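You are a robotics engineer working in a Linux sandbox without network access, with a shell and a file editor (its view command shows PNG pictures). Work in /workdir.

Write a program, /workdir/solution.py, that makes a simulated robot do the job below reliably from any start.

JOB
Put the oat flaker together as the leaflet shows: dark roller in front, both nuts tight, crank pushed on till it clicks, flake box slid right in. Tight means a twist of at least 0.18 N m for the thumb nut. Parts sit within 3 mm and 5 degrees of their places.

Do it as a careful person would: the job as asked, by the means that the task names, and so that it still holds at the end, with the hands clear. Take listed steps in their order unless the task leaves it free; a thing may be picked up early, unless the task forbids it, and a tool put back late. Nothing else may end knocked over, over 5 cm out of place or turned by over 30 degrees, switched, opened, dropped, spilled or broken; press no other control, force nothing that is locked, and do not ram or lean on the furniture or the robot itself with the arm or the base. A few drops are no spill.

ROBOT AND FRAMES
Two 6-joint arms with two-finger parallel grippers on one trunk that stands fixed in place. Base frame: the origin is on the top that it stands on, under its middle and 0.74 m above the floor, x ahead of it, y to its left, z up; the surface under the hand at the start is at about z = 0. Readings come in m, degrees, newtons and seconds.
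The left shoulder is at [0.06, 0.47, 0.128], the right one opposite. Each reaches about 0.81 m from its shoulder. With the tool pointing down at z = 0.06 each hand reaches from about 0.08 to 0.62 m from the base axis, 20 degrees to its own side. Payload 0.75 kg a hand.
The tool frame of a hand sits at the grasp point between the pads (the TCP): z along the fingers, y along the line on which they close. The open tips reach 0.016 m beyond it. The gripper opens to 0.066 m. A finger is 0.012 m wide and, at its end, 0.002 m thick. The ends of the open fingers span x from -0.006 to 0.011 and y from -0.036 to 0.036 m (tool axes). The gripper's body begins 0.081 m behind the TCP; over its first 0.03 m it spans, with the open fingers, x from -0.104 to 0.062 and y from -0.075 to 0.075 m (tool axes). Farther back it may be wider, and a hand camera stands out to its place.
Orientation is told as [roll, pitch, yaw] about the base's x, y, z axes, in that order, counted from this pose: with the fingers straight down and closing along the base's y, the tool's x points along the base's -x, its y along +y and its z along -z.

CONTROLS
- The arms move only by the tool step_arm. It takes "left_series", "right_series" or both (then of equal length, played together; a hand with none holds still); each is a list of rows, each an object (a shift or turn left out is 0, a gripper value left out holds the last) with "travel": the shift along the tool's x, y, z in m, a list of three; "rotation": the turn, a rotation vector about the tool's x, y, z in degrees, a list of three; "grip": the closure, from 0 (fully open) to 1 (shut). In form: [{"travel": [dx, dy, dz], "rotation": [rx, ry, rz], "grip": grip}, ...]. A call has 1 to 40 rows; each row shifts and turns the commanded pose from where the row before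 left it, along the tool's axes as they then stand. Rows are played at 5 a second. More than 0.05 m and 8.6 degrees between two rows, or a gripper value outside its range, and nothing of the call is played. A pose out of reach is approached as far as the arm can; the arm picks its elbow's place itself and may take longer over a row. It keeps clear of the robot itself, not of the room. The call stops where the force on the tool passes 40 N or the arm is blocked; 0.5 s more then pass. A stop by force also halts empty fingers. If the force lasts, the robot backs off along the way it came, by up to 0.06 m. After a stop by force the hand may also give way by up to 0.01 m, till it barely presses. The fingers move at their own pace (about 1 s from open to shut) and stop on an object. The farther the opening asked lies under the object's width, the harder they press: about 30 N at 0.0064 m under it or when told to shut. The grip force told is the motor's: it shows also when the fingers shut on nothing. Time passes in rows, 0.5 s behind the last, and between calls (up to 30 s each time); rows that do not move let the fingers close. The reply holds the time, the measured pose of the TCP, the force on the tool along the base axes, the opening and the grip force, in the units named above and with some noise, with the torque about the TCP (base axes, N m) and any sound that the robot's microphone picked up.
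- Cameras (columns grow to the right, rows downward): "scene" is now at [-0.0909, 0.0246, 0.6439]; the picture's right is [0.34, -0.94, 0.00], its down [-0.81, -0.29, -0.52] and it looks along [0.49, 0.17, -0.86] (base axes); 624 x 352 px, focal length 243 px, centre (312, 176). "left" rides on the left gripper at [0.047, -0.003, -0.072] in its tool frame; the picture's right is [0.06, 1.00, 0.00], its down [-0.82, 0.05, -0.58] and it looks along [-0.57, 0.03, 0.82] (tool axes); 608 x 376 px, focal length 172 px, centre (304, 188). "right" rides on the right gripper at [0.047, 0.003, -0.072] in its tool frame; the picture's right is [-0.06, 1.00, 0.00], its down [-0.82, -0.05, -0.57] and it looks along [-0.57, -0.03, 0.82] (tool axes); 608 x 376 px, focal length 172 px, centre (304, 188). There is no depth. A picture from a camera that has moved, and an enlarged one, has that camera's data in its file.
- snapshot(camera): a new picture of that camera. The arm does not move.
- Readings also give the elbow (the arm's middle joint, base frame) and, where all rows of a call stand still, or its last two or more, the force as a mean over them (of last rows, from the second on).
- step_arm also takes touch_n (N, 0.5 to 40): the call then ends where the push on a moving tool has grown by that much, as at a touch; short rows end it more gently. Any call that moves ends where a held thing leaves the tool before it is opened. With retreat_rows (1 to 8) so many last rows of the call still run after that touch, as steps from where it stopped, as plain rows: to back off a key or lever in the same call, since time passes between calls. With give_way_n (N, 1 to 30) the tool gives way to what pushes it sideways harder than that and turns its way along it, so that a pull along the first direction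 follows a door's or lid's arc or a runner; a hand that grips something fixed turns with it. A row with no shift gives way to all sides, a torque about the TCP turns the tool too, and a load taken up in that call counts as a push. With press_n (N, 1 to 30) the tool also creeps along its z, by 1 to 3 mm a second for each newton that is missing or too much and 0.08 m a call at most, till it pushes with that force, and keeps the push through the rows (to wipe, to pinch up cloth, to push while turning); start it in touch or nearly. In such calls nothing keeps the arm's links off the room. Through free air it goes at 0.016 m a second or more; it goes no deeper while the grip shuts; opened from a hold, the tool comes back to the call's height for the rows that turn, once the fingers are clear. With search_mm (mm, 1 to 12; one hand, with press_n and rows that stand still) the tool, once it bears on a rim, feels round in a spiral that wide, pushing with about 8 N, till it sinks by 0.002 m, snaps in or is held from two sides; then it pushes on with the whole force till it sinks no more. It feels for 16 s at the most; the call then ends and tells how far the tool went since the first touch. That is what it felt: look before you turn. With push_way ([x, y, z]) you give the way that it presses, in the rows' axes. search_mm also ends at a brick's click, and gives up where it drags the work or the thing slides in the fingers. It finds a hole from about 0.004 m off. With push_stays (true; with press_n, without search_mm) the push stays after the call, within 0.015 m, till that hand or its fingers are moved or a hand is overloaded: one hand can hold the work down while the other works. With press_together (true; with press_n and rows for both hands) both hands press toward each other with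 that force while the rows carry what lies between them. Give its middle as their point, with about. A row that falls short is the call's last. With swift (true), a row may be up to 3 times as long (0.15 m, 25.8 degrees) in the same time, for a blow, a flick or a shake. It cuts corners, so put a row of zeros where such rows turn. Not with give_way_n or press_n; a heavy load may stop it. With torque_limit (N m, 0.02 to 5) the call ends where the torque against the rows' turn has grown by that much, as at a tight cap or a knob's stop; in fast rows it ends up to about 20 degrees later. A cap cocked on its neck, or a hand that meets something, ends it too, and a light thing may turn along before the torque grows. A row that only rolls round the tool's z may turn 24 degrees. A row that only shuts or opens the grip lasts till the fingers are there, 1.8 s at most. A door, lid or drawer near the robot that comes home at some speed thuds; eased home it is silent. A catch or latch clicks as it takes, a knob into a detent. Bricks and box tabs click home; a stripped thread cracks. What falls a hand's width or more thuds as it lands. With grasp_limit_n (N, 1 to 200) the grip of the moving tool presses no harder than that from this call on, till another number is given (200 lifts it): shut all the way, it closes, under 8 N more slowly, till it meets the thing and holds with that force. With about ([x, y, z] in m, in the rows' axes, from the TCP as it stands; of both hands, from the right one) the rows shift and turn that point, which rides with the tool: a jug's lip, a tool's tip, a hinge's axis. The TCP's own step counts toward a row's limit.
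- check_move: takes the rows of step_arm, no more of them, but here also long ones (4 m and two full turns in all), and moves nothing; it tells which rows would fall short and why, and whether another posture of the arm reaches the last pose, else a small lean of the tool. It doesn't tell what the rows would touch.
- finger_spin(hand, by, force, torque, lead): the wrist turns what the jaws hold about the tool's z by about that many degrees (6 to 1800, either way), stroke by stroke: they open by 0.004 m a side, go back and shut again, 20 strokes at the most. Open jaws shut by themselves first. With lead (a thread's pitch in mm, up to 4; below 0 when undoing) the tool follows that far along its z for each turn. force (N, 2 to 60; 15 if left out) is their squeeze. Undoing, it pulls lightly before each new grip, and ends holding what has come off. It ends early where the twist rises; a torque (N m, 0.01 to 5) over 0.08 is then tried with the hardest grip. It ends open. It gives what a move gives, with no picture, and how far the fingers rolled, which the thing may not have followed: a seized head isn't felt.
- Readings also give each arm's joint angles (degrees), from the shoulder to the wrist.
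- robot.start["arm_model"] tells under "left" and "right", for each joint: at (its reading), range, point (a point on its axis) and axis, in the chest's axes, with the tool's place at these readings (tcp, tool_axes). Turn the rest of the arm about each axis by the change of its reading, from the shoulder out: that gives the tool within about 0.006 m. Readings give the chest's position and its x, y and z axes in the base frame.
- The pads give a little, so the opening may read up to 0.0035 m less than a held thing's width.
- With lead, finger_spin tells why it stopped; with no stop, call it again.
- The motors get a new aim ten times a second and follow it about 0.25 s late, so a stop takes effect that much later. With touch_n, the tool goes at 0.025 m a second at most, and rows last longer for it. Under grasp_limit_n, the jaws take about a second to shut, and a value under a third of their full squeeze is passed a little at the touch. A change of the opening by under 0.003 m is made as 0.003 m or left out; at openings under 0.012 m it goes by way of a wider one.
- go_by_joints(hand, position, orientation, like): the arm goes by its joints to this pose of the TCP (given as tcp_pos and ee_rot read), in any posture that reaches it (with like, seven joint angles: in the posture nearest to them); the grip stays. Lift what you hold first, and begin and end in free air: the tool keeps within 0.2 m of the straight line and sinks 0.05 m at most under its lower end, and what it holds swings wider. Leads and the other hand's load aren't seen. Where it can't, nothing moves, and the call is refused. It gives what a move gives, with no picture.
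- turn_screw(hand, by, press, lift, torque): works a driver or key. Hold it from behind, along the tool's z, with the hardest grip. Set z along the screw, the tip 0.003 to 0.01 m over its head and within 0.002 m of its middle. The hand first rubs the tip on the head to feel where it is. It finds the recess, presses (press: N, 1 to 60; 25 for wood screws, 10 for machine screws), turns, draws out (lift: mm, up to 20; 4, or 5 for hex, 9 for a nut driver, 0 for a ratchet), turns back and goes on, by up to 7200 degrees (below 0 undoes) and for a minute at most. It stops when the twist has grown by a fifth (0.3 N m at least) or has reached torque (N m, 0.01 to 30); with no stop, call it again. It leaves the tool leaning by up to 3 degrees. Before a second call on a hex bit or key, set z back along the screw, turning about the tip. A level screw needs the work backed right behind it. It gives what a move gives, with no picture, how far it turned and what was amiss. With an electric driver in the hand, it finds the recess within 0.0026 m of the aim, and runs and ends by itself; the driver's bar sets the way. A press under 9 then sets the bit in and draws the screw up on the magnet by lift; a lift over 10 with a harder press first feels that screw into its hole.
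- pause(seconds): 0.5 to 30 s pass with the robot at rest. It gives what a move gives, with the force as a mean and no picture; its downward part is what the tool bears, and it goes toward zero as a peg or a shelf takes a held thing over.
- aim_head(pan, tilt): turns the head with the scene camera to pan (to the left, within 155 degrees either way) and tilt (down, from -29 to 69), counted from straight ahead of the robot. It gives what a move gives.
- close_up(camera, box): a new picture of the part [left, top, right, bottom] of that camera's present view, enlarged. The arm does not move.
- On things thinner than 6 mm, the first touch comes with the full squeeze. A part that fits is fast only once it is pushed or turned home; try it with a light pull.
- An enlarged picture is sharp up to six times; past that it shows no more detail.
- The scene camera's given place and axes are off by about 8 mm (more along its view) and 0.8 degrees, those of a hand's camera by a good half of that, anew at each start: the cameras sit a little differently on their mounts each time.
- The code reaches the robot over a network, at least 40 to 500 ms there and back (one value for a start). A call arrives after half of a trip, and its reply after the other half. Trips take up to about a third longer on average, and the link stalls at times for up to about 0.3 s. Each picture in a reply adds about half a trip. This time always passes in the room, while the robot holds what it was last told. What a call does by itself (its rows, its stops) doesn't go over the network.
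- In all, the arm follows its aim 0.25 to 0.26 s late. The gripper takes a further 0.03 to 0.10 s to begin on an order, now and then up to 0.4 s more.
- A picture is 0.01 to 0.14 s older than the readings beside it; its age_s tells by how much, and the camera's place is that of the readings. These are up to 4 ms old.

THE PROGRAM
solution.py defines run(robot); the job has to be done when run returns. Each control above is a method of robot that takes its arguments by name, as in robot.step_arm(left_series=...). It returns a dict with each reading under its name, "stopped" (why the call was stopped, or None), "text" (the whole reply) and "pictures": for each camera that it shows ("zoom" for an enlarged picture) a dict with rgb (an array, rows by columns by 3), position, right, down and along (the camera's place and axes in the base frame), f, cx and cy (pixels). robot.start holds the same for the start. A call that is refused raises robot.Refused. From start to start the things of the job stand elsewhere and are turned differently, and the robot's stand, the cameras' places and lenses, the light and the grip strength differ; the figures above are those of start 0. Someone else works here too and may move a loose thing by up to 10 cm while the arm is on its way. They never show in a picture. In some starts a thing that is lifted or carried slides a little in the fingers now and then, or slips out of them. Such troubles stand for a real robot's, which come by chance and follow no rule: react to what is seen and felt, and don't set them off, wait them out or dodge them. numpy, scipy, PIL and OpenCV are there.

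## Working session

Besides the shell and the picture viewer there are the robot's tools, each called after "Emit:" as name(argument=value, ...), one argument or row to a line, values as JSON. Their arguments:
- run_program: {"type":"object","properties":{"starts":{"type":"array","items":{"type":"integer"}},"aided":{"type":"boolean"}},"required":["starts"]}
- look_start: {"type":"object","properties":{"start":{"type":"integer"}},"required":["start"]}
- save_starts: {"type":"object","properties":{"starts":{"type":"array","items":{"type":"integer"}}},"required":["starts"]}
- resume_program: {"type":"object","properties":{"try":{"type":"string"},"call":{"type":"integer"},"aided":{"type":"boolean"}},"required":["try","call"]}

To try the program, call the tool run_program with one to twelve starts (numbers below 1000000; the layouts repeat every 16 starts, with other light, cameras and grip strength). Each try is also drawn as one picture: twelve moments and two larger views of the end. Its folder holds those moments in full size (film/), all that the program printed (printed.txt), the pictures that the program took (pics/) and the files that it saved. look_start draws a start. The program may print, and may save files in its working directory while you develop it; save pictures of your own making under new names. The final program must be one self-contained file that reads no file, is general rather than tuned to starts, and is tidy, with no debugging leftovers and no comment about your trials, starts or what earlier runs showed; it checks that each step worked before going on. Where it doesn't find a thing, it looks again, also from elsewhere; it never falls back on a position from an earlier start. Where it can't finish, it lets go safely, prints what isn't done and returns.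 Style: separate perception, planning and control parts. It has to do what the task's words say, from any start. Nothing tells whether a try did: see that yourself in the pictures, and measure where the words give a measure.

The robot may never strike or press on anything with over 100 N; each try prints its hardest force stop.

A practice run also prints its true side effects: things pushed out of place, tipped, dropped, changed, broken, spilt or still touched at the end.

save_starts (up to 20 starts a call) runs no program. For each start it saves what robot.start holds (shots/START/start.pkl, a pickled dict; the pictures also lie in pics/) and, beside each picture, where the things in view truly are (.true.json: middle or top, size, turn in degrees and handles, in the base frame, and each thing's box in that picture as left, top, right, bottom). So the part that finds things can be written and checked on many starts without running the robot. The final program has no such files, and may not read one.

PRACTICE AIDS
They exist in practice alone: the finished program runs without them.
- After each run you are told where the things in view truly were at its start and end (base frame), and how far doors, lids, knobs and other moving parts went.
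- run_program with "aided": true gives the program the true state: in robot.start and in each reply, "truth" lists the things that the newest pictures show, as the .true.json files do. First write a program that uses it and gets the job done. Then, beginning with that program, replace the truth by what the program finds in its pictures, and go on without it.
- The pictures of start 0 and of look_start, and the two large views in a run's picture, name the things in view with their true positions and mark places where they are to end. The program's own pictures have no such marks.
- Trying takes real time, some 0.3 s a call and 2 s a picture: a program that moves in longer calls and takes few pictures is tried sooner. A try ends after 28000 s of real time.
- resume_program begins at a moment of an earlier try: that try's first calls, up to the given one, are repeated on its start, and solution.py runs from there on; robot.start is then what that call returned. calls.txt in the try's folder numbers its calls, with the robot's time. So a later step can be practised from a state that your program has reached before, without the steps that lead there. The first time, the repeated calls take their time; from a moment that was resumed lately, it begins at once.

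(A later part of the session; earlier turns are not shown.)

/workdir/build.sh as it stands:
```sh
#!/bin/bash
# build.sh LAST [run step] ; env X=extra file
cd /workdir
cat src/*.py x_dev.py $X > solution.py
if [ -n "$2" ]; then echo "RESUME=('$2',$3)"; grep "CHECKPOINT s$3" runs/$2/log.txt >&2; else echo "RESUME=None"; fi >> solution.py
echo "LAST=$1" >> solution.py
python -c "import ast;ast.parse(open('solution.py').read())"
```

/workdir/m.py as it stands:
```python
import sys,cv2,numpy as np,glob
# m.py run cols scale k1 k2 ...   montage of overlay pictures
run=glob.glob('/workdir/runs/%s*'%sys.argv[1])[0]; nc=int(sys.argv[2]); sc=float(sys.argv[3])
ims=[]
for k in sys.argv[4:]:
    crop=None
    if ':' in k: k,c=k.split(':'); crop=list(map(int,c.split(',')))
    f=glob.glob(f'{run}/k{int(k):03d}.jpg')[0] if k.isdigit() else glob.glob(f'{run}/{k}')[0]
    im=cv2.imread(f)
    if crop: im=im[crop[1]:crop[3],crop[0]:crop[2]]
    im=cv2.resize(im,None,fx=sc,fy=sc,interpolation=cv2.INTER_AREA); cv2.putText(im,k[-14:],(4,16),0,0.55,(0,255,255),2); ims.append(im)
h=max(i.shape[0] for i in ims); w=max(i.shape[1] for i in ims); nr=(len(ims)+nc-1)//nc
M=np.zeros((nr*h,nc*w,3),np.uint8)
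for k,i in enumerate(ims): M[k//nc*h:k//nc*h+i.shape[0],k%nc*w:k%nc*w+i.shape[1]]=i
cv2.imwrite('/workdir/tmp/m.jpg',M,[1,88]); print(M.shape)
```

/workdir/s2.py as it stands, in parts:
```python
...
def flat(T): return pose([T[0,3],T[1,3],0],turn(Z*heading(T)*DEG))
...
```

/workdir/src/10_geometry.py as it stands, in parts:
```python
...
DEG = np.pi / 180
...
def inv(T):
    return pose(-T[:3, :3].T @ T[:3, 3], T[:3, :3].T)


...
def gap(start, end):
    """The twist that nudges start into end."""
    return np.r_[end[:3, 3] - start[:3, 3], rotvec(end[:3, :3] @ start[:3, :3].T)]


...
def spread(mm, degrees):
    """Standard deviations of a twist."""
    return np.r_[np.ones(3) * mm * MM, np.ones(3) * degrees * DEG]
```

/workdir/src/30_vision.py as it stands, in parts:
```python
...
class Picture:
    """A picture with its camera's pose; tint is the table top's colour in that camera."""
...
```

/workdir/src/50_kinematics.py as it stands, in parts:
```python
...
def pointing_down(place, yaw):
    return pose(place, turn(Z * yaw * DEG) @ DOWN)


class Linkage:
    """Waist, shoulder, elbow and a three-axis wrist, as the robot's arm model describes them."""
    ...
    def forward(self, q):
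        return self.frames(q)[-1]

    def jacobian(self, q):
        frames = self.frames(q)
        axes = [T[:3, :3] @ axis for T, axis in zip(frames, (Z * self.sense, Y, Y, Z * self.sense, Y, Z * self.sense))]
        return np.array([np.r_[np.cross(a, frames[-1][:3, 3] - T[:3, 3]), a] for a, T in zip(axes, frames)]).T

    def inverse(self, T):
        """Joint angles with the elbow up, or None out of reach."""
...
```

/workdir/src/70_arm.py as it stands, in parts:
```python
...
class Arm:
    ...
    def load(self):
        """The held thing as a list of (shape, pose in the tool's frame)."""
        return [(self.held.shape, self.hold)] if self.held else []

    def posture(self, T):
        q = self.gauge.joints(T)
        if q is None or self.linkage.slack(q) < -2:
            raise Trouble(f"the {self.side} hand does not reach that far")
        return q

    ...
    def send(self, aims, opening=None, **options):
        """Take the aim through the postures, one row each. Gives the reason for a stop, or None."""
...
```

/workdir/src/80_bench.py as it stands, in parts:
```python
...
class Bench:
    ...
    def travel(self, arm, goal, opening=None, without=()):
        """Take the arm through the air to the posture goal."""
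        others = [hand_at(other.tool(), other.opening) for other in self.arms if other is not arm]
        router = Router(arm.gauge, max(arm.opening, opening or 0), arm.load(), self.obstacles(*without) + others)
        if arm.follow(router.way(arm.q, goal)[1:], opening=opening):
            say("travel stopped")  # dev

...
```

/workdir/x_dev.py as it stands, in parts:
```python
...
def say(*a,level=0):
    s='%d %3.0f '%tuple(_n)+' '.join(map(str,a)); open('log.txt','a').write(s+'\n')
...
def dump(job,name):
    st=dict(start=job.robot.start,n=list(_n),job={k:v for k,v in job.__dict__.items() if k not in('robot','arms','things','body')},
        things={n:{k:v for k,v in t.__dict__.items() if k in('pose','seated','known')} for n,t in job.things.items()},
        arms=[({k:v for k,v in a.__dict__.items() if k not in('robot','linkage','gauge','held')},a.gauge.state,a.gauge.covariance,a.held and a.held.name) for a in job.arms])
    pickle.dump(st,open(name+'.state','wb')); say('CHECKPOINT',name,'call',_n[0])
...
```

```bash
cd /workdir && grep "  move" runs/011_start4/log.txt | cut -c1-150 | sed -n '1,75p' | sed 's/   move//' | awk '{print}' | sed 's/  */ /g'
```

```text
23 20 left dq [ 50.04 16.3 -3.94 -1.04 -46.71 57.59] err [ 0.11 1.09 -0.48 -0.44 0.49 0.2 ] F [-0.8 2.4 -1. ]
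25 23 left dq [ -1.43 34.65 -50.17 1.66 38.19 -59.07] err [ 0. 0.28 -0.16 0.68 0.04 -0.11] F [-3.1 6.1 -3.8]
27 27 left dq [ 0.56 -0.15 -0.22 -1.78 0.16 121.42] err [ 0.19 0.47 -0.67 -0.66 0.5 0.51] F [ 0.3 -1.2 -1.2]
29 32 left dq [ -2.55 -34. 78.61 5.89 -36.46 -124.33] err [-0.29 -0.54 0.15 0.45 -0.42 -0.7 ] F [ 1.4 -3.5 0. ]
31 33 left dq [ 0.2 3.86 2.53 -0.34 -5.51 -0.2 ] err [-0.11 0.46 -0.26 -0.05 -0.14 -0.6 ] F [-0.5 0.5 1.2]
33 35 left dq [ 0.35 3.5 2.26 0.34 -5.65 0.39] err [ 0.25 0.22 -0.29 0.26 0.3 0.73] F [ 1.1 -0.1 3.1]
35 36 left dq [-0.31 0. 0. -0.22 -0.04 -0.92] err [-0.07 0.21 -0.2 -0.19 0.08 -0.18] F [ 0.8 -0.9 0.6]
38 39 left dq [ 0. -5.73 -4.03 -0.71 9.71 1.15] err [-0.09 0.44 -0.4 -0.08 0.65 0.41] F [ 0.7 -0.6 -5.3]
40 43 left dq [ -1.49 48.48 -92.25 11.17 48.14 36.04] err [ 0.04 0.74 -0.39 0.25 0.23 0.26] F [-5. 7.6 -5. ]
42 44 left dq [-0.07 -1.25 3.56 -0.25 -2.62 -0.34] err [-0.02 1.28 -1.01 -0.2 0.34 -0.02] F [ 5.9 -8.9 -0.3]
44 46 left dq [-0.06 -0.71 0. 0.38 0.28 0.32] err [-0.01 0.95 -0.81 0.2 1.1 0.53] F [-0.1 -0.5 -4.3]
46 47 left dq [-0.04 -0.48 0. -0.08 -0.71 -0.45] err [-0.25 0.28 -1.2 0.11 0.2 -0.32] F [ 3. -3.9 -2.1]
48 48 left dq [0.16 0.39 0. 0.15 0.52 0.54] err [-0.01 -0.03 -0.74 0.27 0.59 0.23] F [ 1.3 -1.2 -1.7]
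50 49 left dq [-0.05 0.43 0. -0.16 -0.14 -0.12] err [-0.06 0.25 -0.81 -0.22 -0.16 -0.06] F [ 0.7 -0.9 -0.4]
52 51 left dq [0.11 0. 0. 0.1 0.52 0.26] err [-0.06 0.43 0.01 0.37 0.38 0.32] F [-1.9 3. -2.7]
54 52 left dq [-0.26 0. 0. 0.42 -0.5 -0.41] err [-0.1 0.51 -1.38 0.36 0.29 0.05] F [-0.2 1.6 -2.4]
56 54 left dq [ 0.13 -1.09 5.82 -0.75 -4.16 -1.18] err [ 0.04 1.54 -0.72 -0.13 0.27 -0.04] F [ 4.8 -7.9 -0.5]
58 55 left dq [-0.03 -1.28 3.96 -0.1 -3.42 -0.76] err [ 0.08 1.67 -1.95 -0.17 1.15 -0.25] F [ 2.7 -5.6 -0.4]
60 57 left dq [-0.07 -1.29 5.02 -0.1 -4.47 -1.28] err [ 0.14 1.16 -2.06 -0.02 1.05 0.12] F [ 2. -7.7 5. ]
63 60 left dq [ -1.39 6.34 -23.35 0.79 16.74 3.41] err [-0.04 1.81 -2.96 0.11 1.39 0.64] F [-4.7 6.3 -2.5]
65 68 left dq [ -3.89 -45.9 88.67 -11.38 -48.97 138.04] err [-0.52 -0.18 -0.38 0.82 0.08 -0.74] F [ 0.8 -0.2 1.8]
67 69 left dq [ 0.61 2.87 2.57 -0.75 -4.99 0.99] err [ 0.09 0.19 -0.26 -0.64 0.16 0.18] F [ 0.2 -0.8 1.9]
69 71 left dq [ 0.03 2.94 2.35 0.77 -5.2 -1.05] err [ 0.27 0.01 -0.2 0.1 0.45 0.61] F [ 0.4 -0.6 1.8]
71 72 left dq [-0.07 0. 0. -0.55 0. -0.38] err [-0.17 0.03 0.34 -0.11 -0.22 -0.56] F [ 0.3 -0.7 1.2]
73 73 left dq [ 0.09 0. 0. 0.41 -0.32 0.59] err [ 0.26 0.01 0.08 -0.06 -0.17 0.98] F [-0.3 -0.9 1.7]
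76 76 left dq [ 0. -4.84 -3.65 -0.57 8.46 0.98] err [ 0. -0.13 0.55 -0.26 0.24 0.05] F [ 0.2 -0.5 -5.1]
78 80 left dq [ 6.42 32.75 -71.97 -2.77 35.68 39.92] err [ 0.16 0.41 -0.8 -0.42 0.59 0.38] F [-1.3 3. -1.6]
80 82 left dq [ 0.12 -0.49 2.99 -0.14 -2.42 0.58] err [ 0.12 0.62 0.22 -0.14 -0.24 0.13] F [ 4.6 -6.7 0.1]
82 83 left dq [ 0.05 -0.82 0. -0.14 0.06 0.17] err [ 0.04 0.23 -0. 0.03 0.45 -0.01] F [ 2.9 -7.8 -1. ]
84 84 left dq [ 0.11 -0.26 0. -0.33 -0.34 0.23] err [ 0.15 0.03 0.04 -0.07 0.34 0.02] F [ 0.5 0.1 -3.1]
86 86 left dq [-0.04 0. 0. -0.09 -0.3 0.05] err [ 0.13 0.06 -0.32 -0.25 0.26 0.38] F [ 0.2 0. -3. ]
88 87 left dq [-0.01 -0.45 3.87 0.07 -3.4 -0.3 ] err [ 0.07 0.02 -0.94 0.31 0.43 -0.12] F [ 4.6 -7.3 1.7]
90 89 left dq [ 0.03 -0.3 4.45 -0.41 -3.82 0.09] err [ 0.04 -0.41 -0.96 -0.14 0.36 0.09] F [ 3.2 -4. 0. ]
92 91 left dq [ 0.13 0.69 3.47 -0.18 -2.89 0.29] err [ 0.32 -0.63 -0.7 -0.48 0.44 0.1 ] F [-1.1 1.4 1.3]
95 94 left dq [ 0.19 0.74 -11.11 -0.02 10.37 0.3 ] err [ 0.35 -0.33 -1.5 -0.33 1.03 0.28] F [-4. 6.9 -3.4]
97 98 left dq [-18.75 -6.17 26.98 -0.65 -14.11 -54.62] err [-0.17 0.23 0.66 0.53 -0.84 0.32] F [ 4.1 -3.9 -0.2]
99 99 left dq [ 0.34 0.89 2.46 -0.79 -3.4 0.13] err [ 0.22 -0.34 -0.14 0.04 0.23 0.1 ] F [ 0.5 -0.3 1.6]
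101 101 left dq [-0.23 1.91 3.03 -0.04 -4.66 -0.01] err [ 0.09 -0.22 0.14 -0.27 -0.03 0.06] F [-0.3 0. 2.1]
104 104 left dq [-0. -2.47 -4.67 0.01 7.14 -0.06] err [-0.02 0.57 -0.03 -0.04 0.28 -0.36] F [-0.1 0.1 -1.8]
106 108 left dq [ 16.13 3.89 -29.48 4.12 27.2 -38.09] err [ 0.41 -0.09 -0.25 -0.39 0.11 0.23] F [-3. 4.2 -1.8]
108 110 left dq [-0.61 -0.61 3.68 0.76 -2.74 -0.57] err [-0.24 0.69 -1.67 0.1 0.82 -0.19] F [ 3.9 -6.6 1.7]
110 111 left dq [ 0.57 0.19 0. -1.13 0.29 0.32] err [-0.08 0. 0.13 -0.44 0.53 0.5 ] F [-1.4 3.4 -0.5]
112 112 left dq [ 0.26 -2.18 3.72 -0.05 -3.74 -0.63] err [-0.03 0.19 0.53 -0.11 -0.81 -0.5 ] F [ 5.4 -7.3 1.7]
114 114 left dq [-0.19 -0.51 0. 0.57 0.42 0.57] err [0.02 0.12 0.1 0.44 0.47 0.61] F [ 1.6 -2. -1.3]
116 115 left dq [-0.37 0. 0. 0.39 -0.49 -0.76] err [-0.02 -0.18 -0.02 -0.06 -0.65 0.02] F [ 4.3 -7.1 2.9]
118 116 left dq [ 0.47 0. 0. -1.2 0.39 0.47] err [ 0.13 -0.06 -0.01 -0.61 0.53 0.42] F [ 2.7 -2.4 0.8]
120 118 left dq [-0.65 0. 0. 1.9 -0.35 -0.79] err [-0.12 -0.06 0.01 0.48 -0.27 -0.57] F [ 2.1 -4.1 0.7]
122 119 left dq [-0.16 0.39 2.17 0.01 -1.49 0.31] err [-0.26 -0.43 0.15 0.17 -0.13 0.09] F [ 1.7 -2.1 1.9]
124 121 left dq [ 0.8 -0.87 4.9 -1.61 -4.63 0.03] err [-0.19 -0.43 0.39 -0.04 -0.2 0.41] F [ 4.3 -6.8 1.2]
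126 122 left dq [ 0.24 0.2 2.76 -0.19 -2.89 -0.33] err [-0.05 -0.34 0.15 -0.08 0. -0.32] F [ 0.6 -1. 9.6]
129 125 left dq [ -0.05 0.96 -10.64 0.04 9.67 0.38] err [-0.26 -0.54 -0.34 -0.04 0.51 0.38] F [-2.8 3.7 -3.2]
131 128 left dq [-26.32 10.59 6.98 -4.13 12.56 -61.11] err [-0.16 0.1 0.04 0.27 -0.62 -0.46] F [-0.5 0.2 0.9]
133 130 left dq [ 0.11 1.18 2.77 -0.28 -3.46 0.47] err [ 0.02 0.07 -0.45 -0.1 0.1 -0.08] F [ 0.9 -0.5 0.5]
135 131 left dq [-0.09 1.66 2.67 0.16 -4.05 0.24] err [ 0.04 0.28 -0.43 0.43 0.37 0.26] F [ 1.3 -0.5 1.7]
137 132 left dq [-0.04 0. 0. -0.45 -0.09 -0.41] err [-0.17 0.25 -0.3 -0.18 0.19 -0.22] F [-0.7 -0.4 1.6]
139 134 left dq [ 0.14 0. 0. 0.22 -0.14 0.27] err [ 0.11 0.23 -0.33 0.29 0.23 0.44] F [-0.3 -0.3 1.6]
142 137 left dq [-0. -2.35 -4.44 -0.05 6.79 -0.15] err [-0.01 1. 0.01 -0.27 -0.02 -0.26] F [-1.3 0.2 -1.9]
144 143 left dq [ 41.85 -2.62 -19.92 -24.61 -17.59 -109.32] err [ 0.33 0.69 -2.09 -1.24 0.56 -0.52] F [ 0. -1.9 1.7]
146 145 left dq [-0.42 -0.75 4.36 1.77 -2.18 1.46] err [ 0.03 0.41 0.85 0.19 -0.1 0.59] F [ 2. -9.9 2. ]
148 146 left dq [ 0.13 -0.77 0. -0.51 -0.58 -0.27] err [ 0.14 0.62 -0.62 -0.1 0.8 -0.42] F [ 0.5 -1. -1.1]
150 148 left dq [ 0.09 0. 0. -0.21 -0.26 0.41] err [ 0.16 0.41 -0.82 -0.51 0.67 0.24] F [ 1.3 -2.7 -1.6]
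152 149 left dq [-0.61 -0.36 0. 1.93 -0.27 -0.57] err [-0.05 0.53 -0.79 0.73 0.28 -0.68] F [ 1.7 -6.1 1.1]
154 150 left dq [ 0.08 0. 0. -0.53 0.24 0.3 ] err [ 0.08 0.14 -0.96 -0.35 1.19 0.55] F [-0.2 2.2 -3.1]
156 152 left dq [-0.41 0.12 0. 1.42 -0.65 -0.88] err [ 0.22 0.27 -0.69 0.28 -0.18 -0.31] F [-0.5 0.3 1.2]
158 153 left dq [-0.94 2.81 -5.69 1.86 4.59 -2.11] err [ 0.02 0.97 -2.15 -0.06 1.36 -0.33] F [-2.1 7.4 -4. ]
160 154 left dq [ 0.28 -2.11 7.13 -0.53 -5.01 2.31] err [-0.18 0.82 -0.41 -0.19 0.01 0.12] F [ 4. -9.4 0.8]
162 156 left dq [ 0.32 -0.94 3.53 -0.06 -2.51 1.39] err [-0.14 0.56 -1.6 -0.03 0.65 0. ] F [ 2. -4.2 0.8]
164 158 left dq [ 0.3 -0.71 4.67 -0.34 -3.34 1.23] err [ 0.14 0.74 -2.61 -0.17 1.4 -0.06] F [ 1.1 -5.9 6.4]
167 160 left dq [ -0. 2.7 -14.01 -0.04 10.4 -4.44] err [-0.01 2.12 -4.12 -0.14 2.33 -0.81] F [-2.9 7.9 -2.8]
169 165 left dq [-58.57 -69.46 72.57 23.73 6.12 53.75] err [-0.99 -1.08 1.04 1.59 0.24 -0.44] F [ 3.6 -1. 1.5]
170 168 right dq [ 48.98 15.43 -3.38 -0.58 -46.45 57.03] err [ 0.13 0.63 -0.07 -0.23 0.44 0.26] F [-0.7 -2.8 -1.6]
172 171 right dq [ -1.49 35.8 -50.75 0.2 38.33 60.64] err [-0.07 0.41 -0.52 0.42 0.12 -0.12] F [-4. -5.7 -3.2]
174 176 right dq [ 0.7 0.78 -1.92 -1.17 1.36 -118.92] err [ 0.19 0.63 -1.24 -0.66 1.09 -0.07] F [-2.8 -4.5 -2.6]
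176 179 right dq [-33.71 7.46 18.5 20.38 -14.04 -38.36] err [-0.05 0.2 0.58 1.46 -0.84 -0.65] F [ 1.6 -0.1 1.4]
178 180 right dq [ 0.1 1.2 2.14 -0.98 -2.95 -0.87] err [ 0.06 -0.09 -0. 0.02 0.23 -0.19] F [0.7 1.1 0.9]
```

```bash
cd /workdir && cat > x_e1.py <<'E'
def extra(job):
    arm=job.arms[0]; rec=[]
    job.travel(arm, arm.posture(pointing_down([0.30,0.05,0.22],0)))
    def note(tag,pic=False):
        d=dict(tag=tag,aim=arm.aim.copy(),q=arm.q.copy(),ang=arm.angles.copy(),w=arm.wrench.copy())
        if pic:
            p=Picture(job.robot.snapshot(camera='left')['pictures']['left']); d['qp']=arm.linkage.inverse(p.camera@inv(arm.nominal))
        rec.append(d)
    for i in range(6):
        arm.send([arm.aim]); note('still',True)
    base=arm.aim.copy()
    for j in range(6):
        st=[0.08,0.4,0.25,0.2,0.2,0.2][j]
        for k in [1]*6+[-1]*12+[1]*6:
            a=arm.aim.copy(); a[j]+=k*st*DEG; arm.send([a]); note('j%d'%j)
    pickle.dump(rec,open('rec.pkl','wb'))
E
X=x_e1.py ./build.sh 0 010_start4 0
```

```text
22   8 CHECKPOINT s0 call 22
```

Emit:
resume_program(
  try="010_start4",
  call=22,
)

```text
start 4: the program ran to its end; ended at 141 s after 157 calls; force stops 0; side effects: none; picture: runs/012_start4/film.png
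truly, at the start (base frame, m): dark drive roller middle [0.196, 0.213, 0.026], turned 149.0 degrees; pale roller middle [0.266, 0.181, 0.026], turned 149.0 degrees; bearing keeper middle [0.436, 0.141, 0.024], turned 146.0 degrees; bearing keeper middle [0.441, 0.252, 0.024], turned -124.0 degrees; hopper middle [0.483, -0.176, 0.028], turned 34.0 degrees; flake box middle [0.245, 0.432, 0.022], turned 158.0 degrees; thumb nut middle [0.221, -0.276, 0.007], turned -100.0 degrees; thumb nut middle [0.327, -0.26, 0.007], turned 83.0 degrees; crank middle [0.272, -0.161, 0.01], turned -22.0 degrees; roller rest middle [0.232, 0.201, 0.006], turned -121.0 degrees
truly, at the end (base frame, m): dark drive roller middle [0.196, 0.213, 0.026], turned 149.0 degrees; pale roller middle [0.266, 0.181, 0.026], turned 149.0 degrees; bearing keeper middle [0.436, 0.141, 0.024], turned 146.0 degrees; bearing keeper middle [0.441, 0.252, 0.024], turned -124.0 degrees; hopper middle [0.483, -0.176, 0.028], turned 34.0 degrees; flake box middle [0.245, 0.432, 0.022], turned 158.0 degrees; thumb nut middle [0.221, -0.276, 0.007], turned -100.0 degrees; thumb nut middle [0.327, -0.26, 0.007], turned 83.0 degrees; crank middle [0.272, -0.161, 0.01], turned -22.0 degrees; roller rest middle [0.232, 0.201, 0.006], turned -121.0 degrees; leaflet middle [0.663, 0.266, 0.133], turned -91.0 degrees; lid middle [0.67, -0.53, 0.167], turned -90.0 degrees
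```

```bash
cd /workdir && cat > e1.py <<'E'
from dev import *
np.set_printoptions(precision=2,suppress=True,linewidth=170)
r=pickle.load(open('runs/012_start4/rec.pkl','rb'))
print(r[0]['q']/DEG)
for d in r[:6]: print((d['q']-r[0]['qp'])/DEG,(d['ang']-r[0]['qp'])/DEG,(d['qp']-r[0]['qp'])/DEG)
import matplotlib; matplotlib.use('Agg'); import matplotlib.pyplot as plt
f,ax=plt.subplots(2,3,figsize=(15,8))
for j in range(6):
    s=[d for d in r if d['tag']=='j%d'%j]; a=ax.flat[j]
    a.plot([(d['aim'][j]-r[0]['aim'][j])/DEG for d in s],'k')
    for k in range(6): a.plot([(d['ang'][k]-r[0]['ang'][k])/DEG for d in s],'.-' if k==j else '-',lw=2 if k==j else .7)
    a.plot([(d['q'][j]-r[0]['qp'][j])/DEG for d in s],'rx'); a.grid()
plt.tight_layout(); plt.savefig('tmp/p.png',dpi=80)
E
python e1.py
```

```text
[ 60.61  28.22  52.37  -0.41 100.33  60.63]
[ 0.01  0.04 -0.08 -0.04  0.08  0.07] [ 0.    0.03 -0.05 -0.03  0.05 -0.06] [0. 0. 0. 0. 0. 0.]
[-0.02 -0.   -0.    0.01 -0.04  0.06] [ 0.    0.03 -0.15 -0.03  0.05 -0.06] [ 0.    0.01 -0.02  0.01 -0.01  0.  ]
[-0.01  0.02 -0.04  0.01 -0.02  0.06] [ 0.    0.03 -0.15 -0.03  0.05 -0.06] [ 0.01  0.03 -0.02  0.01 -0.03  0.  ]
[-0.01  0.05 -0.08  0.01 -0.    0.07] [ 0.    0.13 -0.15 -0.03  0.05 -0.06] [ 0.01  0.04 -0.05  0.01 -0.04  0.02]
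[-0.05  0.09 -0.19  0.01  0.06  0.02] [ 0.    0.13 -0.25  0.07  0.05 -0.06] [ 0.02  0.06 -0.1   0.02 -0.03  0.02]
[-0.05  0.12 -0.26  0.01  0.1   0.03] [ 0.    0.13 -0.25  0.07  0.05 -0.06] [ 0.02  0.07 -0.12  0.02 -0.04  0.03]Traceback (most recent call last):
  File "/workdir/e1.py", line 6, in <module>
    import matplotlib; matplotlib.use('Agg'); import matplotlib.pyplot as plt
    ^^^^^^^^^^^^^^^^^
ModuleNotFoundError: No module named 'matplotlib'
```

```bash
cd /workdir && cat > e1.py <<'E'
from dev import *
np.set_printoptions(precision=2,suppress=True,linewidth=250)
r=pickle.load(open('runs/012_start4/rec.pkl','rb'))
for j in range(6):
    s=[d for d in r if d['tag']=='j%d'%j]
    print(j,'aim',' '.join('%5.2f'%((d['aim'][j]-r[0]['aim'][j])/DEG) for d in s))
    print('    q',' '.join('%5.2f'%((d['q'][j]-r[0]['qp'][j])/DEG) for d in s))
    print('  ang',' '.join('%5.2f'%((d['ang'][j]-r[0]['qp'][j])/DEG) for d in s))
    print('  others',np.array([(d['ang']-s[0]['ang'])/DEG for d in s])[[5,11,17,23]].tolist().__repr__()[:0], *np.array([(d['ang']-s[0]['ang'])/DEG for d in s])[[5,11,17,23]])
print((r[0]['aim']-r[0]['qp'])/DEG)
E
python e1.py
```

```text
0 aim  0.08  0.16  0.24  0.32  0.40  0.48  0.40  0.32  0.24  0.16  0.08  0.00 -0.08 -0.16 -0.24 -0.32 -0.40 -0.48 -0.40 -0.32 -0.24 -0.16 -0.08  0.00
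    q -0.05 -0.05  0.04  0.25  0.22  0.23  0.24  0.26  0.25  0.24  0.24  0.22  0.06 -0.06 -0.14 -0.15 -0.24 -0.37 -0.36 -0.36 -0.36 -0.34 -0.33 -0.25
  ang  0.00  0.00  0.00  0.20  0.20  0.20  0.30  0.30  0.30  0.20  0.20  0.20  0.10  0.00 -0.10 -0.20 -0.30 -0.40 -0.40 -0.40 -0.40 -0.40 -0.30 -0.20
  others  [ 0.2  0.1  0.3  0.  -0.5 -0.2] [ 0.2  0.1  0.6  0.  -0.7 -0.2] [-0.4  0.1  0.6  0.  -0.8 -0.2] [-0.2  0.2  0.7  0.  -0.8 -0.1]
1 aim  0.40  0.80  1.20  1.60  2.00  2.40  2.00  1.60  1.20  0.80  0.40  0.00 -0.40 -0.80 -1.20 -1.60 -2.00 -2.40 -2.00 -1.60 -1.20 -0.80 -0.40  0.00
    q  0.31  0.51  0.66  1.45  1.46  2.17  2.18  2.20  2.22  2.16  2.21  2.22  2.15  1.97  1.15  0.88  0.55  0.35  0.30  0.31  0.26  0.26  0.21  0.21
  ang  0.33  0.53  0.73  1.53  1.53  2.23  2.23  2.23  2.23  2.23  2.23  2.13  2.13  1.93  1.13  0.83  0.53  0.43  0.33  0.33  0.23  0.23  0.23  0.23
  others  [ 0.   1.9 -0.2  0.1  0.2  0. ] [ 0.   1.8 -0.6  0.   0.5  0. ] [ 0.   0.1 -0.8  0.1  0.7  0. ] [ 0.  -0.1 -0.1  0.   0.2  0. ]
2 aim  0.25  0.50  0.75  1.00  1.25  1.50  1.25  1.00  0.75  0.50  0.25  0.00 -0.25 -0.50 -0.75 -1.00 -1.25 -1.50 -1.25 -1.00 -0.75 -0.50 -0.25  0.00
    q  0.60  0.65  0.71  1.40  1.39  1.46  1.51  1.47  1.14  0.85  0.79  0.36 -0.04 -0.52 -0.18 -0.93 -1.19 -1.33 -1.14 -0.74 -0.56 -0.60 -0.52  0.21
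  ang  0.55  0.55  0.65  1.25  1.25  1.35  1.35  1.35  1.15  0.85  0.75  0.35 -0.15 -0.45 -0.25 -0.95 -1.25 -1.25 -1.15 -0.65 -0.55 -0.55 -0.55  0.05
  others  [0.  0.1 0.8 0.  0.1 0. ] [ 0.1  0.1 -0.2  0.   0.3  0. ] [ 0.1  0.2 -1.8 -0.1  0.2  0. ] [ 0.1  0.2 -0.5 -0.1  0.3  0. ]
3 aim  0.20  0.40  0.60  0.80  1.00  1.20  1.00  0.80  0.60  0.40  0.20  0.00 -0.20 -0.40 -0.60 -0.80 -1.00 -1.20 -1.00 -0.80 -0.60 -0.40 -0.20  0.00
    q  0.01  0.10  0.46  0.50  1.09  1.09  1.09  1.00  0.86  0.86  0.36  0.27  0.05 -0.00 -0.23 -0.46 -0.68 -0.91 -0.96 -0.96 -0.96 -0.32 -0.32 -0.32
  ang  0.07  0.07  0.47  0.47  1.07  1.07  1.17  0.97  0.87  0.87  0.37  0.37  0.07  0.07 -0.23 -0.43 -0.63 -0.93 -0.93 -0.93 -0.93 -0.33 -0.33 -0.33
  others  [0.  0.  0.  1.  0.2 0. ] [0.  0.  0.2 0.3 0.  0. ] [ 0.   0.1  0.3 -1.  -0.1  0. ] [ 0.   0.1  0.1 -0.4  0.1  0. ]
4 aim  0.20  0.40  0.60  0.80  1.00  1.20  1.00  0.80  0.60  0.40  0.20  0.00 -0.20 -0.40 -0.60 -0.80 -1.00 -1.20 -1.00 -0.80 -0.60 -0.40 -0.20  0.00
    q -0.28 -0.27 -0.12  0.46  0.43  0.33  0.31  0.64  0.46  0.34 -0.06 -0.08 -0.07 -0.73 -0.73 -1.25 -1.25 -1.24 -1.18 -1.18 -1.23 -1.26 -0.95 -0.92
  ang -0.15 -0.15 -0.15  0.45  0.45  0.45  0.45  0.55  0.55  0.45 -0.05 -0.05 -0.15 -0.65 -0.65 -1.25 -1.25 -1.25 -1.25 -1.25 -1.25 -1.25 -0.85 -0.85
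  others  [ 0.   0.   0.  -0.1  0.6  0. ] [ 0.   0.  -0.2  0.   0.1  0. ] [ 0.   0.1 -0.1  0.  -1.1  0. ] [ 0.   0.1  0.1 -0.1 -0.7  0. ]
5 aim  0.20  0.40  0.60  0.80  1.00  1.20  1.00  0.80  0.60  0.40  0.20  0.00 -0.20 -0.40 -0.60 -0.80 -1.00 -1.20 -1.00 -0.80 -0.60 -0.40 -0.20  0.00
    q -0.02  0.38  0.39  0.79  0.78  0.79  0.79  0.79  0.81  0.39  0.39  0.39  0.01 -0.28 -0.37 -0.66 -0.78 -1.09 -1.09 -0.89 -0.79 -0.79 -0.48 -0.18
  ang -0.06  0.34  0.34  0.74  0.74  0.74  0.74  0.74  0.74  0.34  0.34  0.34 -0.06 -0.36 -0.36 -0.76 -0.86 -1.16 -1.16 -0.96 -0.86 -0.86 -0.56 -0.26
  others  [ 0.   0.  -0.1  0.   0.4  0.8] [ 0.   0.  -0.2  0.   0.5  0.4] [ 0.   0.1 -0.5  0.1  0.7 -1.1] [ 0.   0.1 -0.5  0.2  0.7 -0.2]
[ 0.15  0.99 -0.37 -0.34 -0.32  0.26]
```

```bash
cd /workdir && python m.py 011_start4 2 0.6 200 209 127 61
```

```text
(902, 1460, 3)
```

View /workdir/tmp/m.jpg

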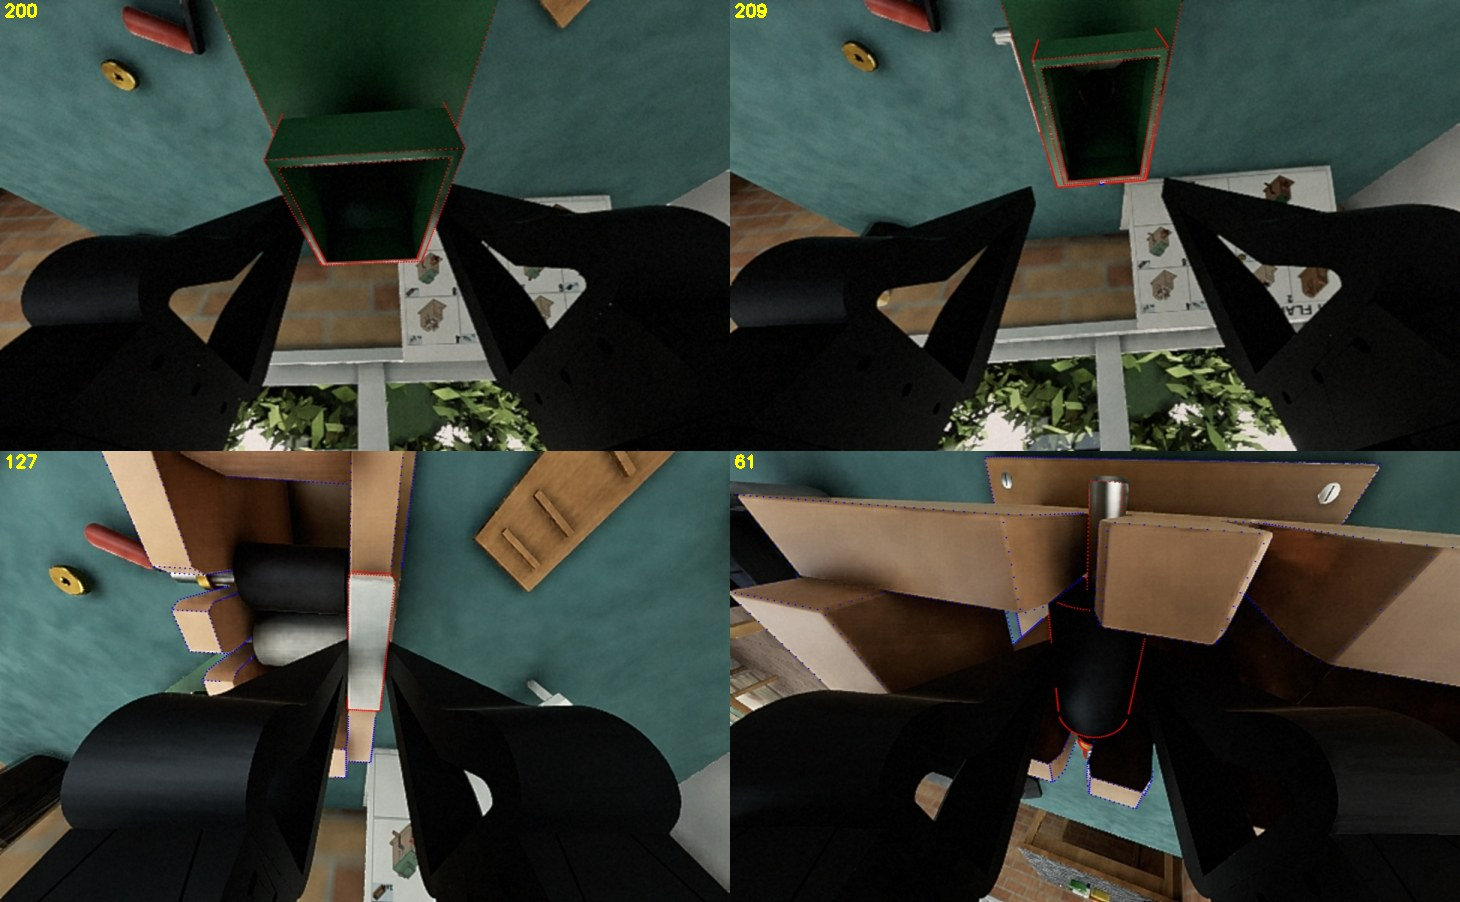

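```bash
cd /workdir && cat > x_e2.py <<'E'
def extra(job):
    arm=job.arms[0]; rec=[]; rng=np.random.default_rng(1)
    say(arm.linkage.upper,arm.linkage.fore,arm.linkage.hand,arm.linkage.crook/DEG)
    for pi,place in enumerate(([0.30,0.12,0.22],[0.31,0.0,0.215])):
        job.travel(arm, arm.posture(pointing_down(place,0)))
        base=arm.aim.copy(); H=np.array([0.6,-4,-1.5,1.5,1.5,1.5])*DEG
        pats={'hop':[1,1,.5,0,0],'hopslow':[1,1,.75,.5,.3,.15,.05,0,0],'dither':[.7,.7,-.6,-.6,.5,.5,-.4,-.4,.3,.3,-.2,-.2,.1,.1,0,0],'fast':[.7,-.65,.6,-.55,.5,-.45,.4,-.35,.3,-.25,.2,-.15,.1,-.05,0,0]}
        for tag,pat in pats.items():
            for i in range(8):
                a=base+rng.normal(0,0.3,6)*DEG
                arm.send([a+k*H for k in pat])
                rec.append(dict(tag=tag+str(pi),aim=a,q=arm.q.copy(),ang=arm.angles.copy(),T=gap(arm.linkage.forward(a),arm.linkage.forward(arm.q))))
    pickle.dump(rec,open('rec.pkl','wb'))
E
X=x_e2.py ./build.sh 0 010_start4 0; tail -3 runs/011_start4/calls.txt
```

```text
207 208.1 s step_arm
208 209.3 s step_arm
209 209.4 s snapshot22   8 CHECKPOINT s0 call 22
```

Emit:
resume_program(
  try="010_start4",
  call=22,
)

```text
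start 4: the program ran to its end; ended at 51 s after 18 calls; force stops 0; side effects: none; picture: runs/013_start4/film.png
truly, at the start (base frame, m): dark drive roller middle [0.196, 0.213, 0.026], turned 149.0 degrees; pale roller middle [0.266, 0.181, 0.026], turned 149.0 degrees; bearing keeper middle [0.436, 0.141, 0.024], turned 146.0 degrees; bearing keeper middle [0.441, 0.252, 0.024], turned -124.0 degrees; hopper middle [0.483, -0.176, 0.028], turned 34.0 degrees; flake box middle [0.245, 0.432, 0.022], turned 158.0 degrees; thumb nut middle [0.221, -0.276, 0.007], turned -100.0 degrees; thumb nut middle [0.327, -0.26, 0.007], turned 83.0 degrees; crank middle [0.272, -0.161, 0.01], turned -22.0 degrees; roller rest middle [0.232, 0.201, 0.006], turned -121.0 degrees
truly, at the end (base frame, m): dark drive roller middle [0.196, 0.213, 0.026], turned 149.0 degrees; pale roller middle [0.266, 0.181, 0.026], turned 149.0 degrees; bearing keeper middle [0.436, 0.141, 0.024], turned 146.0 degrees; bearing keeper middle [0.441, 0.252, 0.024], turned -124.0 degrees; hopper middle [0.483, -0.176, 0.028], turned 34.0 degrees; flake box middle [0.245, 0.432, 0.022], turned 158.0 degrees; thumb nut middle [0.221, -0.276, 0.007], turned -100.0 degrees; thumb nut middle [0.327, -0.26, 0.007], turned 83.0 degrees; crank middle [0.272, -0.161, 0.01], turned -22.0 degrees; roller rest middle [0.232, 0.201, 0.006], turned -121.0 degrees; leaflet middle [0.663, 0.266, 0.133], turned -91.0 degrees; lid middle [0.67, -0.53, 0.167], turned -90.0 degrees
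tep_arm(**{self.side + "_series": rows[first:first + 40]}, **options)
  File "solution.py", line 1639, in f
    r=getattr(s._r,name)(**k); _n[0]+=1
    return self._answer()
           ~~~~~~~~~~~~^^
Refused: row 3 steps farther than a row can; nothing moved
```

```bash
cd /workdir && cat > e2.py <<'E'
from dev import *
np.set_printoptions(precision=2,suppress=True,linewidth=250)
d=sorted(glob.glob('runs/*/rec.pkl'))[-1]; r=pickle.load(open(d,'rb')); print(open(d.replace('rec.pkl','log.txt')).read()[:600])
for tag in dict.fromkeys(x['tag'] for x in r):
    s=[x for x in r if x['tag']==tag]; e=np.array([x['ang']-x['aim'] for x in s])/DEG; T=np.array([x['T'] for x in s])/spread(1,1)
    print('%-9s'%tag,'mean',e.mean(0),'sd',e.std(0),'| cart',T.mean(0),T.std(0))
E
python e2.py
```

```text
23  20    move left dq [ 48.27  53.26 -49.89  -1.04  -2.72 117.85] err [ 0.34  1.47 -1.15 -0.41  0.6   0.27] F [-2.9  5.7 -2.6]
Traceback (most recent call last):
  File "/workdir/e2.py", line 5, in <module>
    s=[x for x in r if x['tag']==tag]; e=np.array([x['ang']-x['aim'] for x in s])/DEG; T=np.array([x['T'] for x in s])/spread(1,1)
                                                                                                   ~^^^^^
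KeyError: 'T'
```

```bash
cd /workdir && sed -i 's/H=np.array(\[0.6,-4,-1.5/H=np.array([0.6,-3.4,-1.5/; s/arm.send(\[a+k\*H for k in pat\])/arm.send([a+k*H*(1 if tag[0]=="h" else np.array([1,.85,.85,1,1,1])) for k in pat])/' x_e2.py && X=x_e2.py ./build.sh 0 010_start4 0
```

```text
22   8 CHECKPOINT s0 call 22
```

Emit:
resume_program(
  try="010_start4",
  call=22,
)

```text
start 4: the program ran to its end; ended at 112 s after 33 calls; force stops 0; side effects: none; picture: runs/014_start4/film.png
truly, at the start (base frame, m): dark drive roller middle [0.196, 0.213, 0.026], turned 149.0 degrees; pale roller middle [0.266, 0.181, 0.026], turned 149.0 degrees; bearing keeper middle [0.436, 0.141, 0.024], turned 146.0 degrees; bearing keeper middle [0.441, 0.252, 0.024], turned -124.0 degrees; hopper middle [0.483, -0.176, 0.028], turned 34.0 degrees; flake box middle [0.245, 0.432, 0.022], turned 158.0 degrees; thumb nut middle [0.221, -0.276, 0.007], turned -100.0 degrees; thumb nut middle [0.327, -0.26, 0.007], turned 83.0 degrees; crank middle [0.272, -0.161, 0.01], turned -22.0 degrees; roller rest middle [0.232, 0.201, 0.006], turned -121.0 degrees
truly, at the end (base frame, m): dark drive roller middle [0.196, 0.213, 0.026], turned 149.0 degrees; pale roller middle [0.266, 0.181, 0.026], turned 149.0 degrees; bearing keeper middle [0.436, 0.141, 0.024], turned 146.0 degrees; bearing keeper middle [0.441, 0.252, 0.024], turned -124.0 degrees; hopper middle [0.483, -0.176, 0.028], turned 34.0 degrees; flake box middle [0.245, 0.432, 0.022], turned 158.0 degrees; thumb nut middle [0.221, -0.276, 0.007], turned -100.0 degrees; thumb nut middle [0.327, -0.26, 0.007], turned 83.0 degrees; crank middle [0.272, -0.161, 0.01], turned -22.0 degrees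; roller rest middle [0.232, 0.201, 0.006], turned -121.0 degrees; leaflet middle [0.663, 0.266, 0.133], turned -91.0 degrees; lid middle [0.67, -0.53, 0.167], turned -90.0 degrees
if 'extra' in globals(): extra(job)
                             ~~~~~^^^^^
  File "solution.py", line 1669, in extra
    job.travel(arm, arm.posture(pointing_down(place,0)))
                    ~~~~~~~~~~~^^^^^^^^^^^^^^^^^^^^^^^^
  File "solution.py", line 1179, in posture
    raise Trouble(f"the {self.side} hand does not reach that far")
<run_path>.Trouble: the left hand does not reach that far
```

```bash
cd /workdir && python e2.py
```

```text
23  20    move left dq [ 48.27  53.26 -49.89  -1.04  -2.72 117.85] err [ 0.34  1.47 -1.15 -0.41  0.6   0.27] F [-2.9  5.7 -2.6]
Traceback (most recent call last):
  File "/workdir/e2.py", line 5, in <module>
    s=[x for x in r if x['tag']==tag]; e=np.array([x['ang']-x['aim'] for x in s])/DEG; T=np.array([x['T'] for x in s])/spread(1,1)
                                                                                                   ~^^^^^
KeyError: 'T'
```

```bash
cd /workdir && head -2 runs/014_start4/log.txt; sed -i 's/\[0.31,0.0,0.215\]/[0.31,0.02,0.205]/; s/^    pickle.dump/        pickle.dump/' x_e2.py && X=x_e2.py ./build.sh 0 010_start4 0
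```

```text
22   8 0.30589733571902844 0.30000976650769223 0.19971462139763327 11.224143923858126
23  19    move left dq [ 43.58  39.38 -28.71  -1.04 -10.03 113.15] err [ 0.35  1.16 -0.65 -0.4   0.43  0.33] F [-2.3  4.1 -1.7]22   8 CHECKPOINT s0 call 22
```

Emit:
resume_program(
  try="010_start4",
  call=22,
)

```text
start 4: the program ran to its end; ended at 207 s after 66 calls; force stops 0; side effects: none; picture: runs/015_start4/film.png
truly, at the start (base frame, m): dark drive roller middle [0.196, 0.213, 0.026], turned 149.0 degrees; pale roller middle [0.266, 0.181, 0.026], turned 149.0 degrees; bearing keeper middle [0.436, 0.141, 0.024], turned 146.0 degrees; bearing keeper middle [0.441, 0.252, 0.024], turned -124.0 degrees; hopper middle [0.483, -0.176, 0.028], turned 34.0 degrees; flake box middle [0.245, 0.432, 0.022], turned 158.0 degrees; thumb nut middle [0.221, -0.276, 0.007], turned -100.0 degrees; thumb nut middle [0.327, -0.26, 0.007], turned 83.0 degrees; crank middle [0.272, -0.161, 0.01], turned -22.0 degrees; roller rest middle [0.232, 0.201, 0.006], turned -121.0 degrees
truly, at the end (base frame, m): dark drive roller middle [0.196, 0.213, 0.026], turned 149.0 degrees; pale roller middle [0.266, 0.181, 0.026], turned 149.0 degrees; bearing keeper middle [0.436, 0.141, 0.024], turned 146.0 degrees; bearing keeper middle [0.441, 0.252, 0.024], turned -124.0 degrees; hopper middle [0.483, -0.176, 0.028], turned 34.0 degrees; flake box middle [0.245, 0.432, 0.022], turned 158.0 degrees; thumb nut middle [0.221, -0.276, 0.007], turned -100.0 degrees; thumb nut middle [0.327, -0.26, 0.007], turned 83.0 degrees; crank middle [0.272, -0.161, 0.01], turned -22.0 degrees; roller rest middle [0.232, 0.201, 0.006], turned -121.0 degrees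; leaflet middle [0.663, 0.266, 0.133], turned -91.0 degrees; lid middle [0.67, -0.53, 0.167], turned -90.0 degrees
```

```bash
cd /workdir && python e2.py
```

```text
22   8 0.30589733571902844 0.30000976650769223 0.19971462139763327 11.224143923858126
23  19    move left dq [ 43.58  39.38 -28.71  -1.04 -10.03 113.15] err [ 0.35  1.16 -0.65 -0.4   0.43  0.33] F [-2.3  4.1 -1.7]
56 114    move left dq [  5.52  20.52 -32.11   0.48  10.7    4.93] err [-0.28  0.23  0.15  0.51  0.36 -0.26] F [-4.8  6.2 -3.9]

hop0      mean [-0.11 -1.13  0.05  0.5   0.15 -0.27] sd [0.09 0.15 0.25 0.13 0.17 0.16] | cart [-2.17  1.32  8.07 -1.07 -0.12 -0.15] [0.73 0.88 0.82 0.1  0.14 0.08]
hopslow0  mean [-0.18 -1.23  0.2   0.65 -0.02 -0.29] sd [0.06 0.15 0.17 0.08 0.09 0.21] | cart [-2.2   1.54  8.06 -1.21 -0.09 -0.06] [0.37 0.48 0.75 0.11 0.09 0.17]
dither0   mean [-0.27 -0.06  0.36  0.37 -0.12 -0.53] sd [0.11 0.21 0.11 0.1  0.11 0.21] | cart [ 0.13  1.23 -1.45 -0.06  0.36 -0.24] [0.83 0.64 1.55 0.15 0.09 0.2 ]
fast0     mean [-0.41 -0.32  0.48  0.41 -0.09 -0.68] sd [0.08 0.07 0.26 0.13 0.21 0.08] | cart [ 0.39  2.4  -0.13 -0.15  0.36 -0.22] [0.52 0.6  1.41 0.19 0.06 0.06]
hop1      mean [ 0.2  -1.33  0.32 -0.07 -0.46 -0.11] sd [0.06 0.19 0.42 0.04 0.32 0.12] | cart [-1.74 -0.02 10.19 -1.26 -0.81 -0.24] [0.45 0.36 1.53 0.15 0.06 0.08]
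hopslow1  mean [ 0.18 -1.42  0.67 -0.05 -0.7   0.13] sd [0.06 0.2  0.26 0.06 0.19 0.12] | cart [-1.8   0.11  9.16 -1.24 -0.79 -0.02] [0.58 0.42 1.18 0.13 0.13 0.13]
dither1   mean [ 0.09 -0.34  0.98 -0.16 -0.86 -0.23] sd [0.06 0.39 0.56 0.12 0.26 0.18] | cart [-0.09 -0.25 -2.04 -0.14 -0.29 -0.23] [0.4  0.99 4.09 0.37 0.23 0.14]
fast1     mean [ 0.06 -0.56  1.37 -0.18 -0.99 -0.23] sd [0.04 0.19 0.43 0.08 0.23 0.11] | cart [-0.14  0.58 -1.98 -0.06 -0.29 -0.18] [0.56 0.42 2.25 0.25 0.11 0.09]
```

```bash
cd /workdir && cat > e3.py <<'E'
from dev import *
np.set_printoptions(precision=2,suppress=True,linewidth=250)
st=pickle.load(open('runs/010_start4/s0.state','rb'))['start']; L=Linkage(st,'left')
r=pickle.load(open('runs/012_start4/rec.pkl','rb'))
tau=np.array([L.jacobian(d['q']).T@d['w'] for d in r]); e=np.array([d['ang']-d['aim'] for d in r])
for j in range(6):
    A=np.c_[e[:,j],np.ones(len(e))]; c=np.linalg.lstsq(A,tau[:,j],rcond=None)[0]
    print(j,c,'res',np.std(A@c-tau[:,j]),'sd tau',tau[:,j].std(),'inv',1/np.polyfit(tau[:,j],e[:,j],1)[0])
print(L.limits/DEG)
E
python e3.py; grep -h "" runs/011_start4/printed.txt | head -5; ls -la --time-style=full-iso runs/011_start4/{k024.jpg,k209.jpg}
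```

```text
0 [54.54  0.17] res 0.2563909507033098 sd tau 0.26544422268107476 inv 813.4014854119708
1 [10.59  0.12] res 0.5130738048551623 sd tau 0.522994994630611 inv 281.673559157125
2 [6.64 0.13] res 0.8989203274034344 sd tau 0.8993090558631891 inv 7685.4127836580765
3 [ 2.7  -0.02] res 0.10565789583617102 sd tau 0.10581310371264499 inv 921.310743204558
4 [42.5   0.26] res 0.5791139061426205 sd tau 0.6083994221997875 inv 452.32616662474385
5 [0.77 0.  ] res 0.024959102707389165 sd tau 0.024991982217827807 inv 291.6925269280484
[[-175.  175.]
 [-104.   70.]
 [   2.  178.]
 [-175.  175.]
 [-105.  126.]
 [-175.  175.]]
-rw-r--r-- 1 agent agent 218685 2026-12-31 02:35:54.634398154 +0000 runs/011_start4/k024.jpg
-rw-r--r-- 1 agent agent 195329 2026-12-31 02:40:10.599272504 +0000 runs/011_start4/k209.jpg
```

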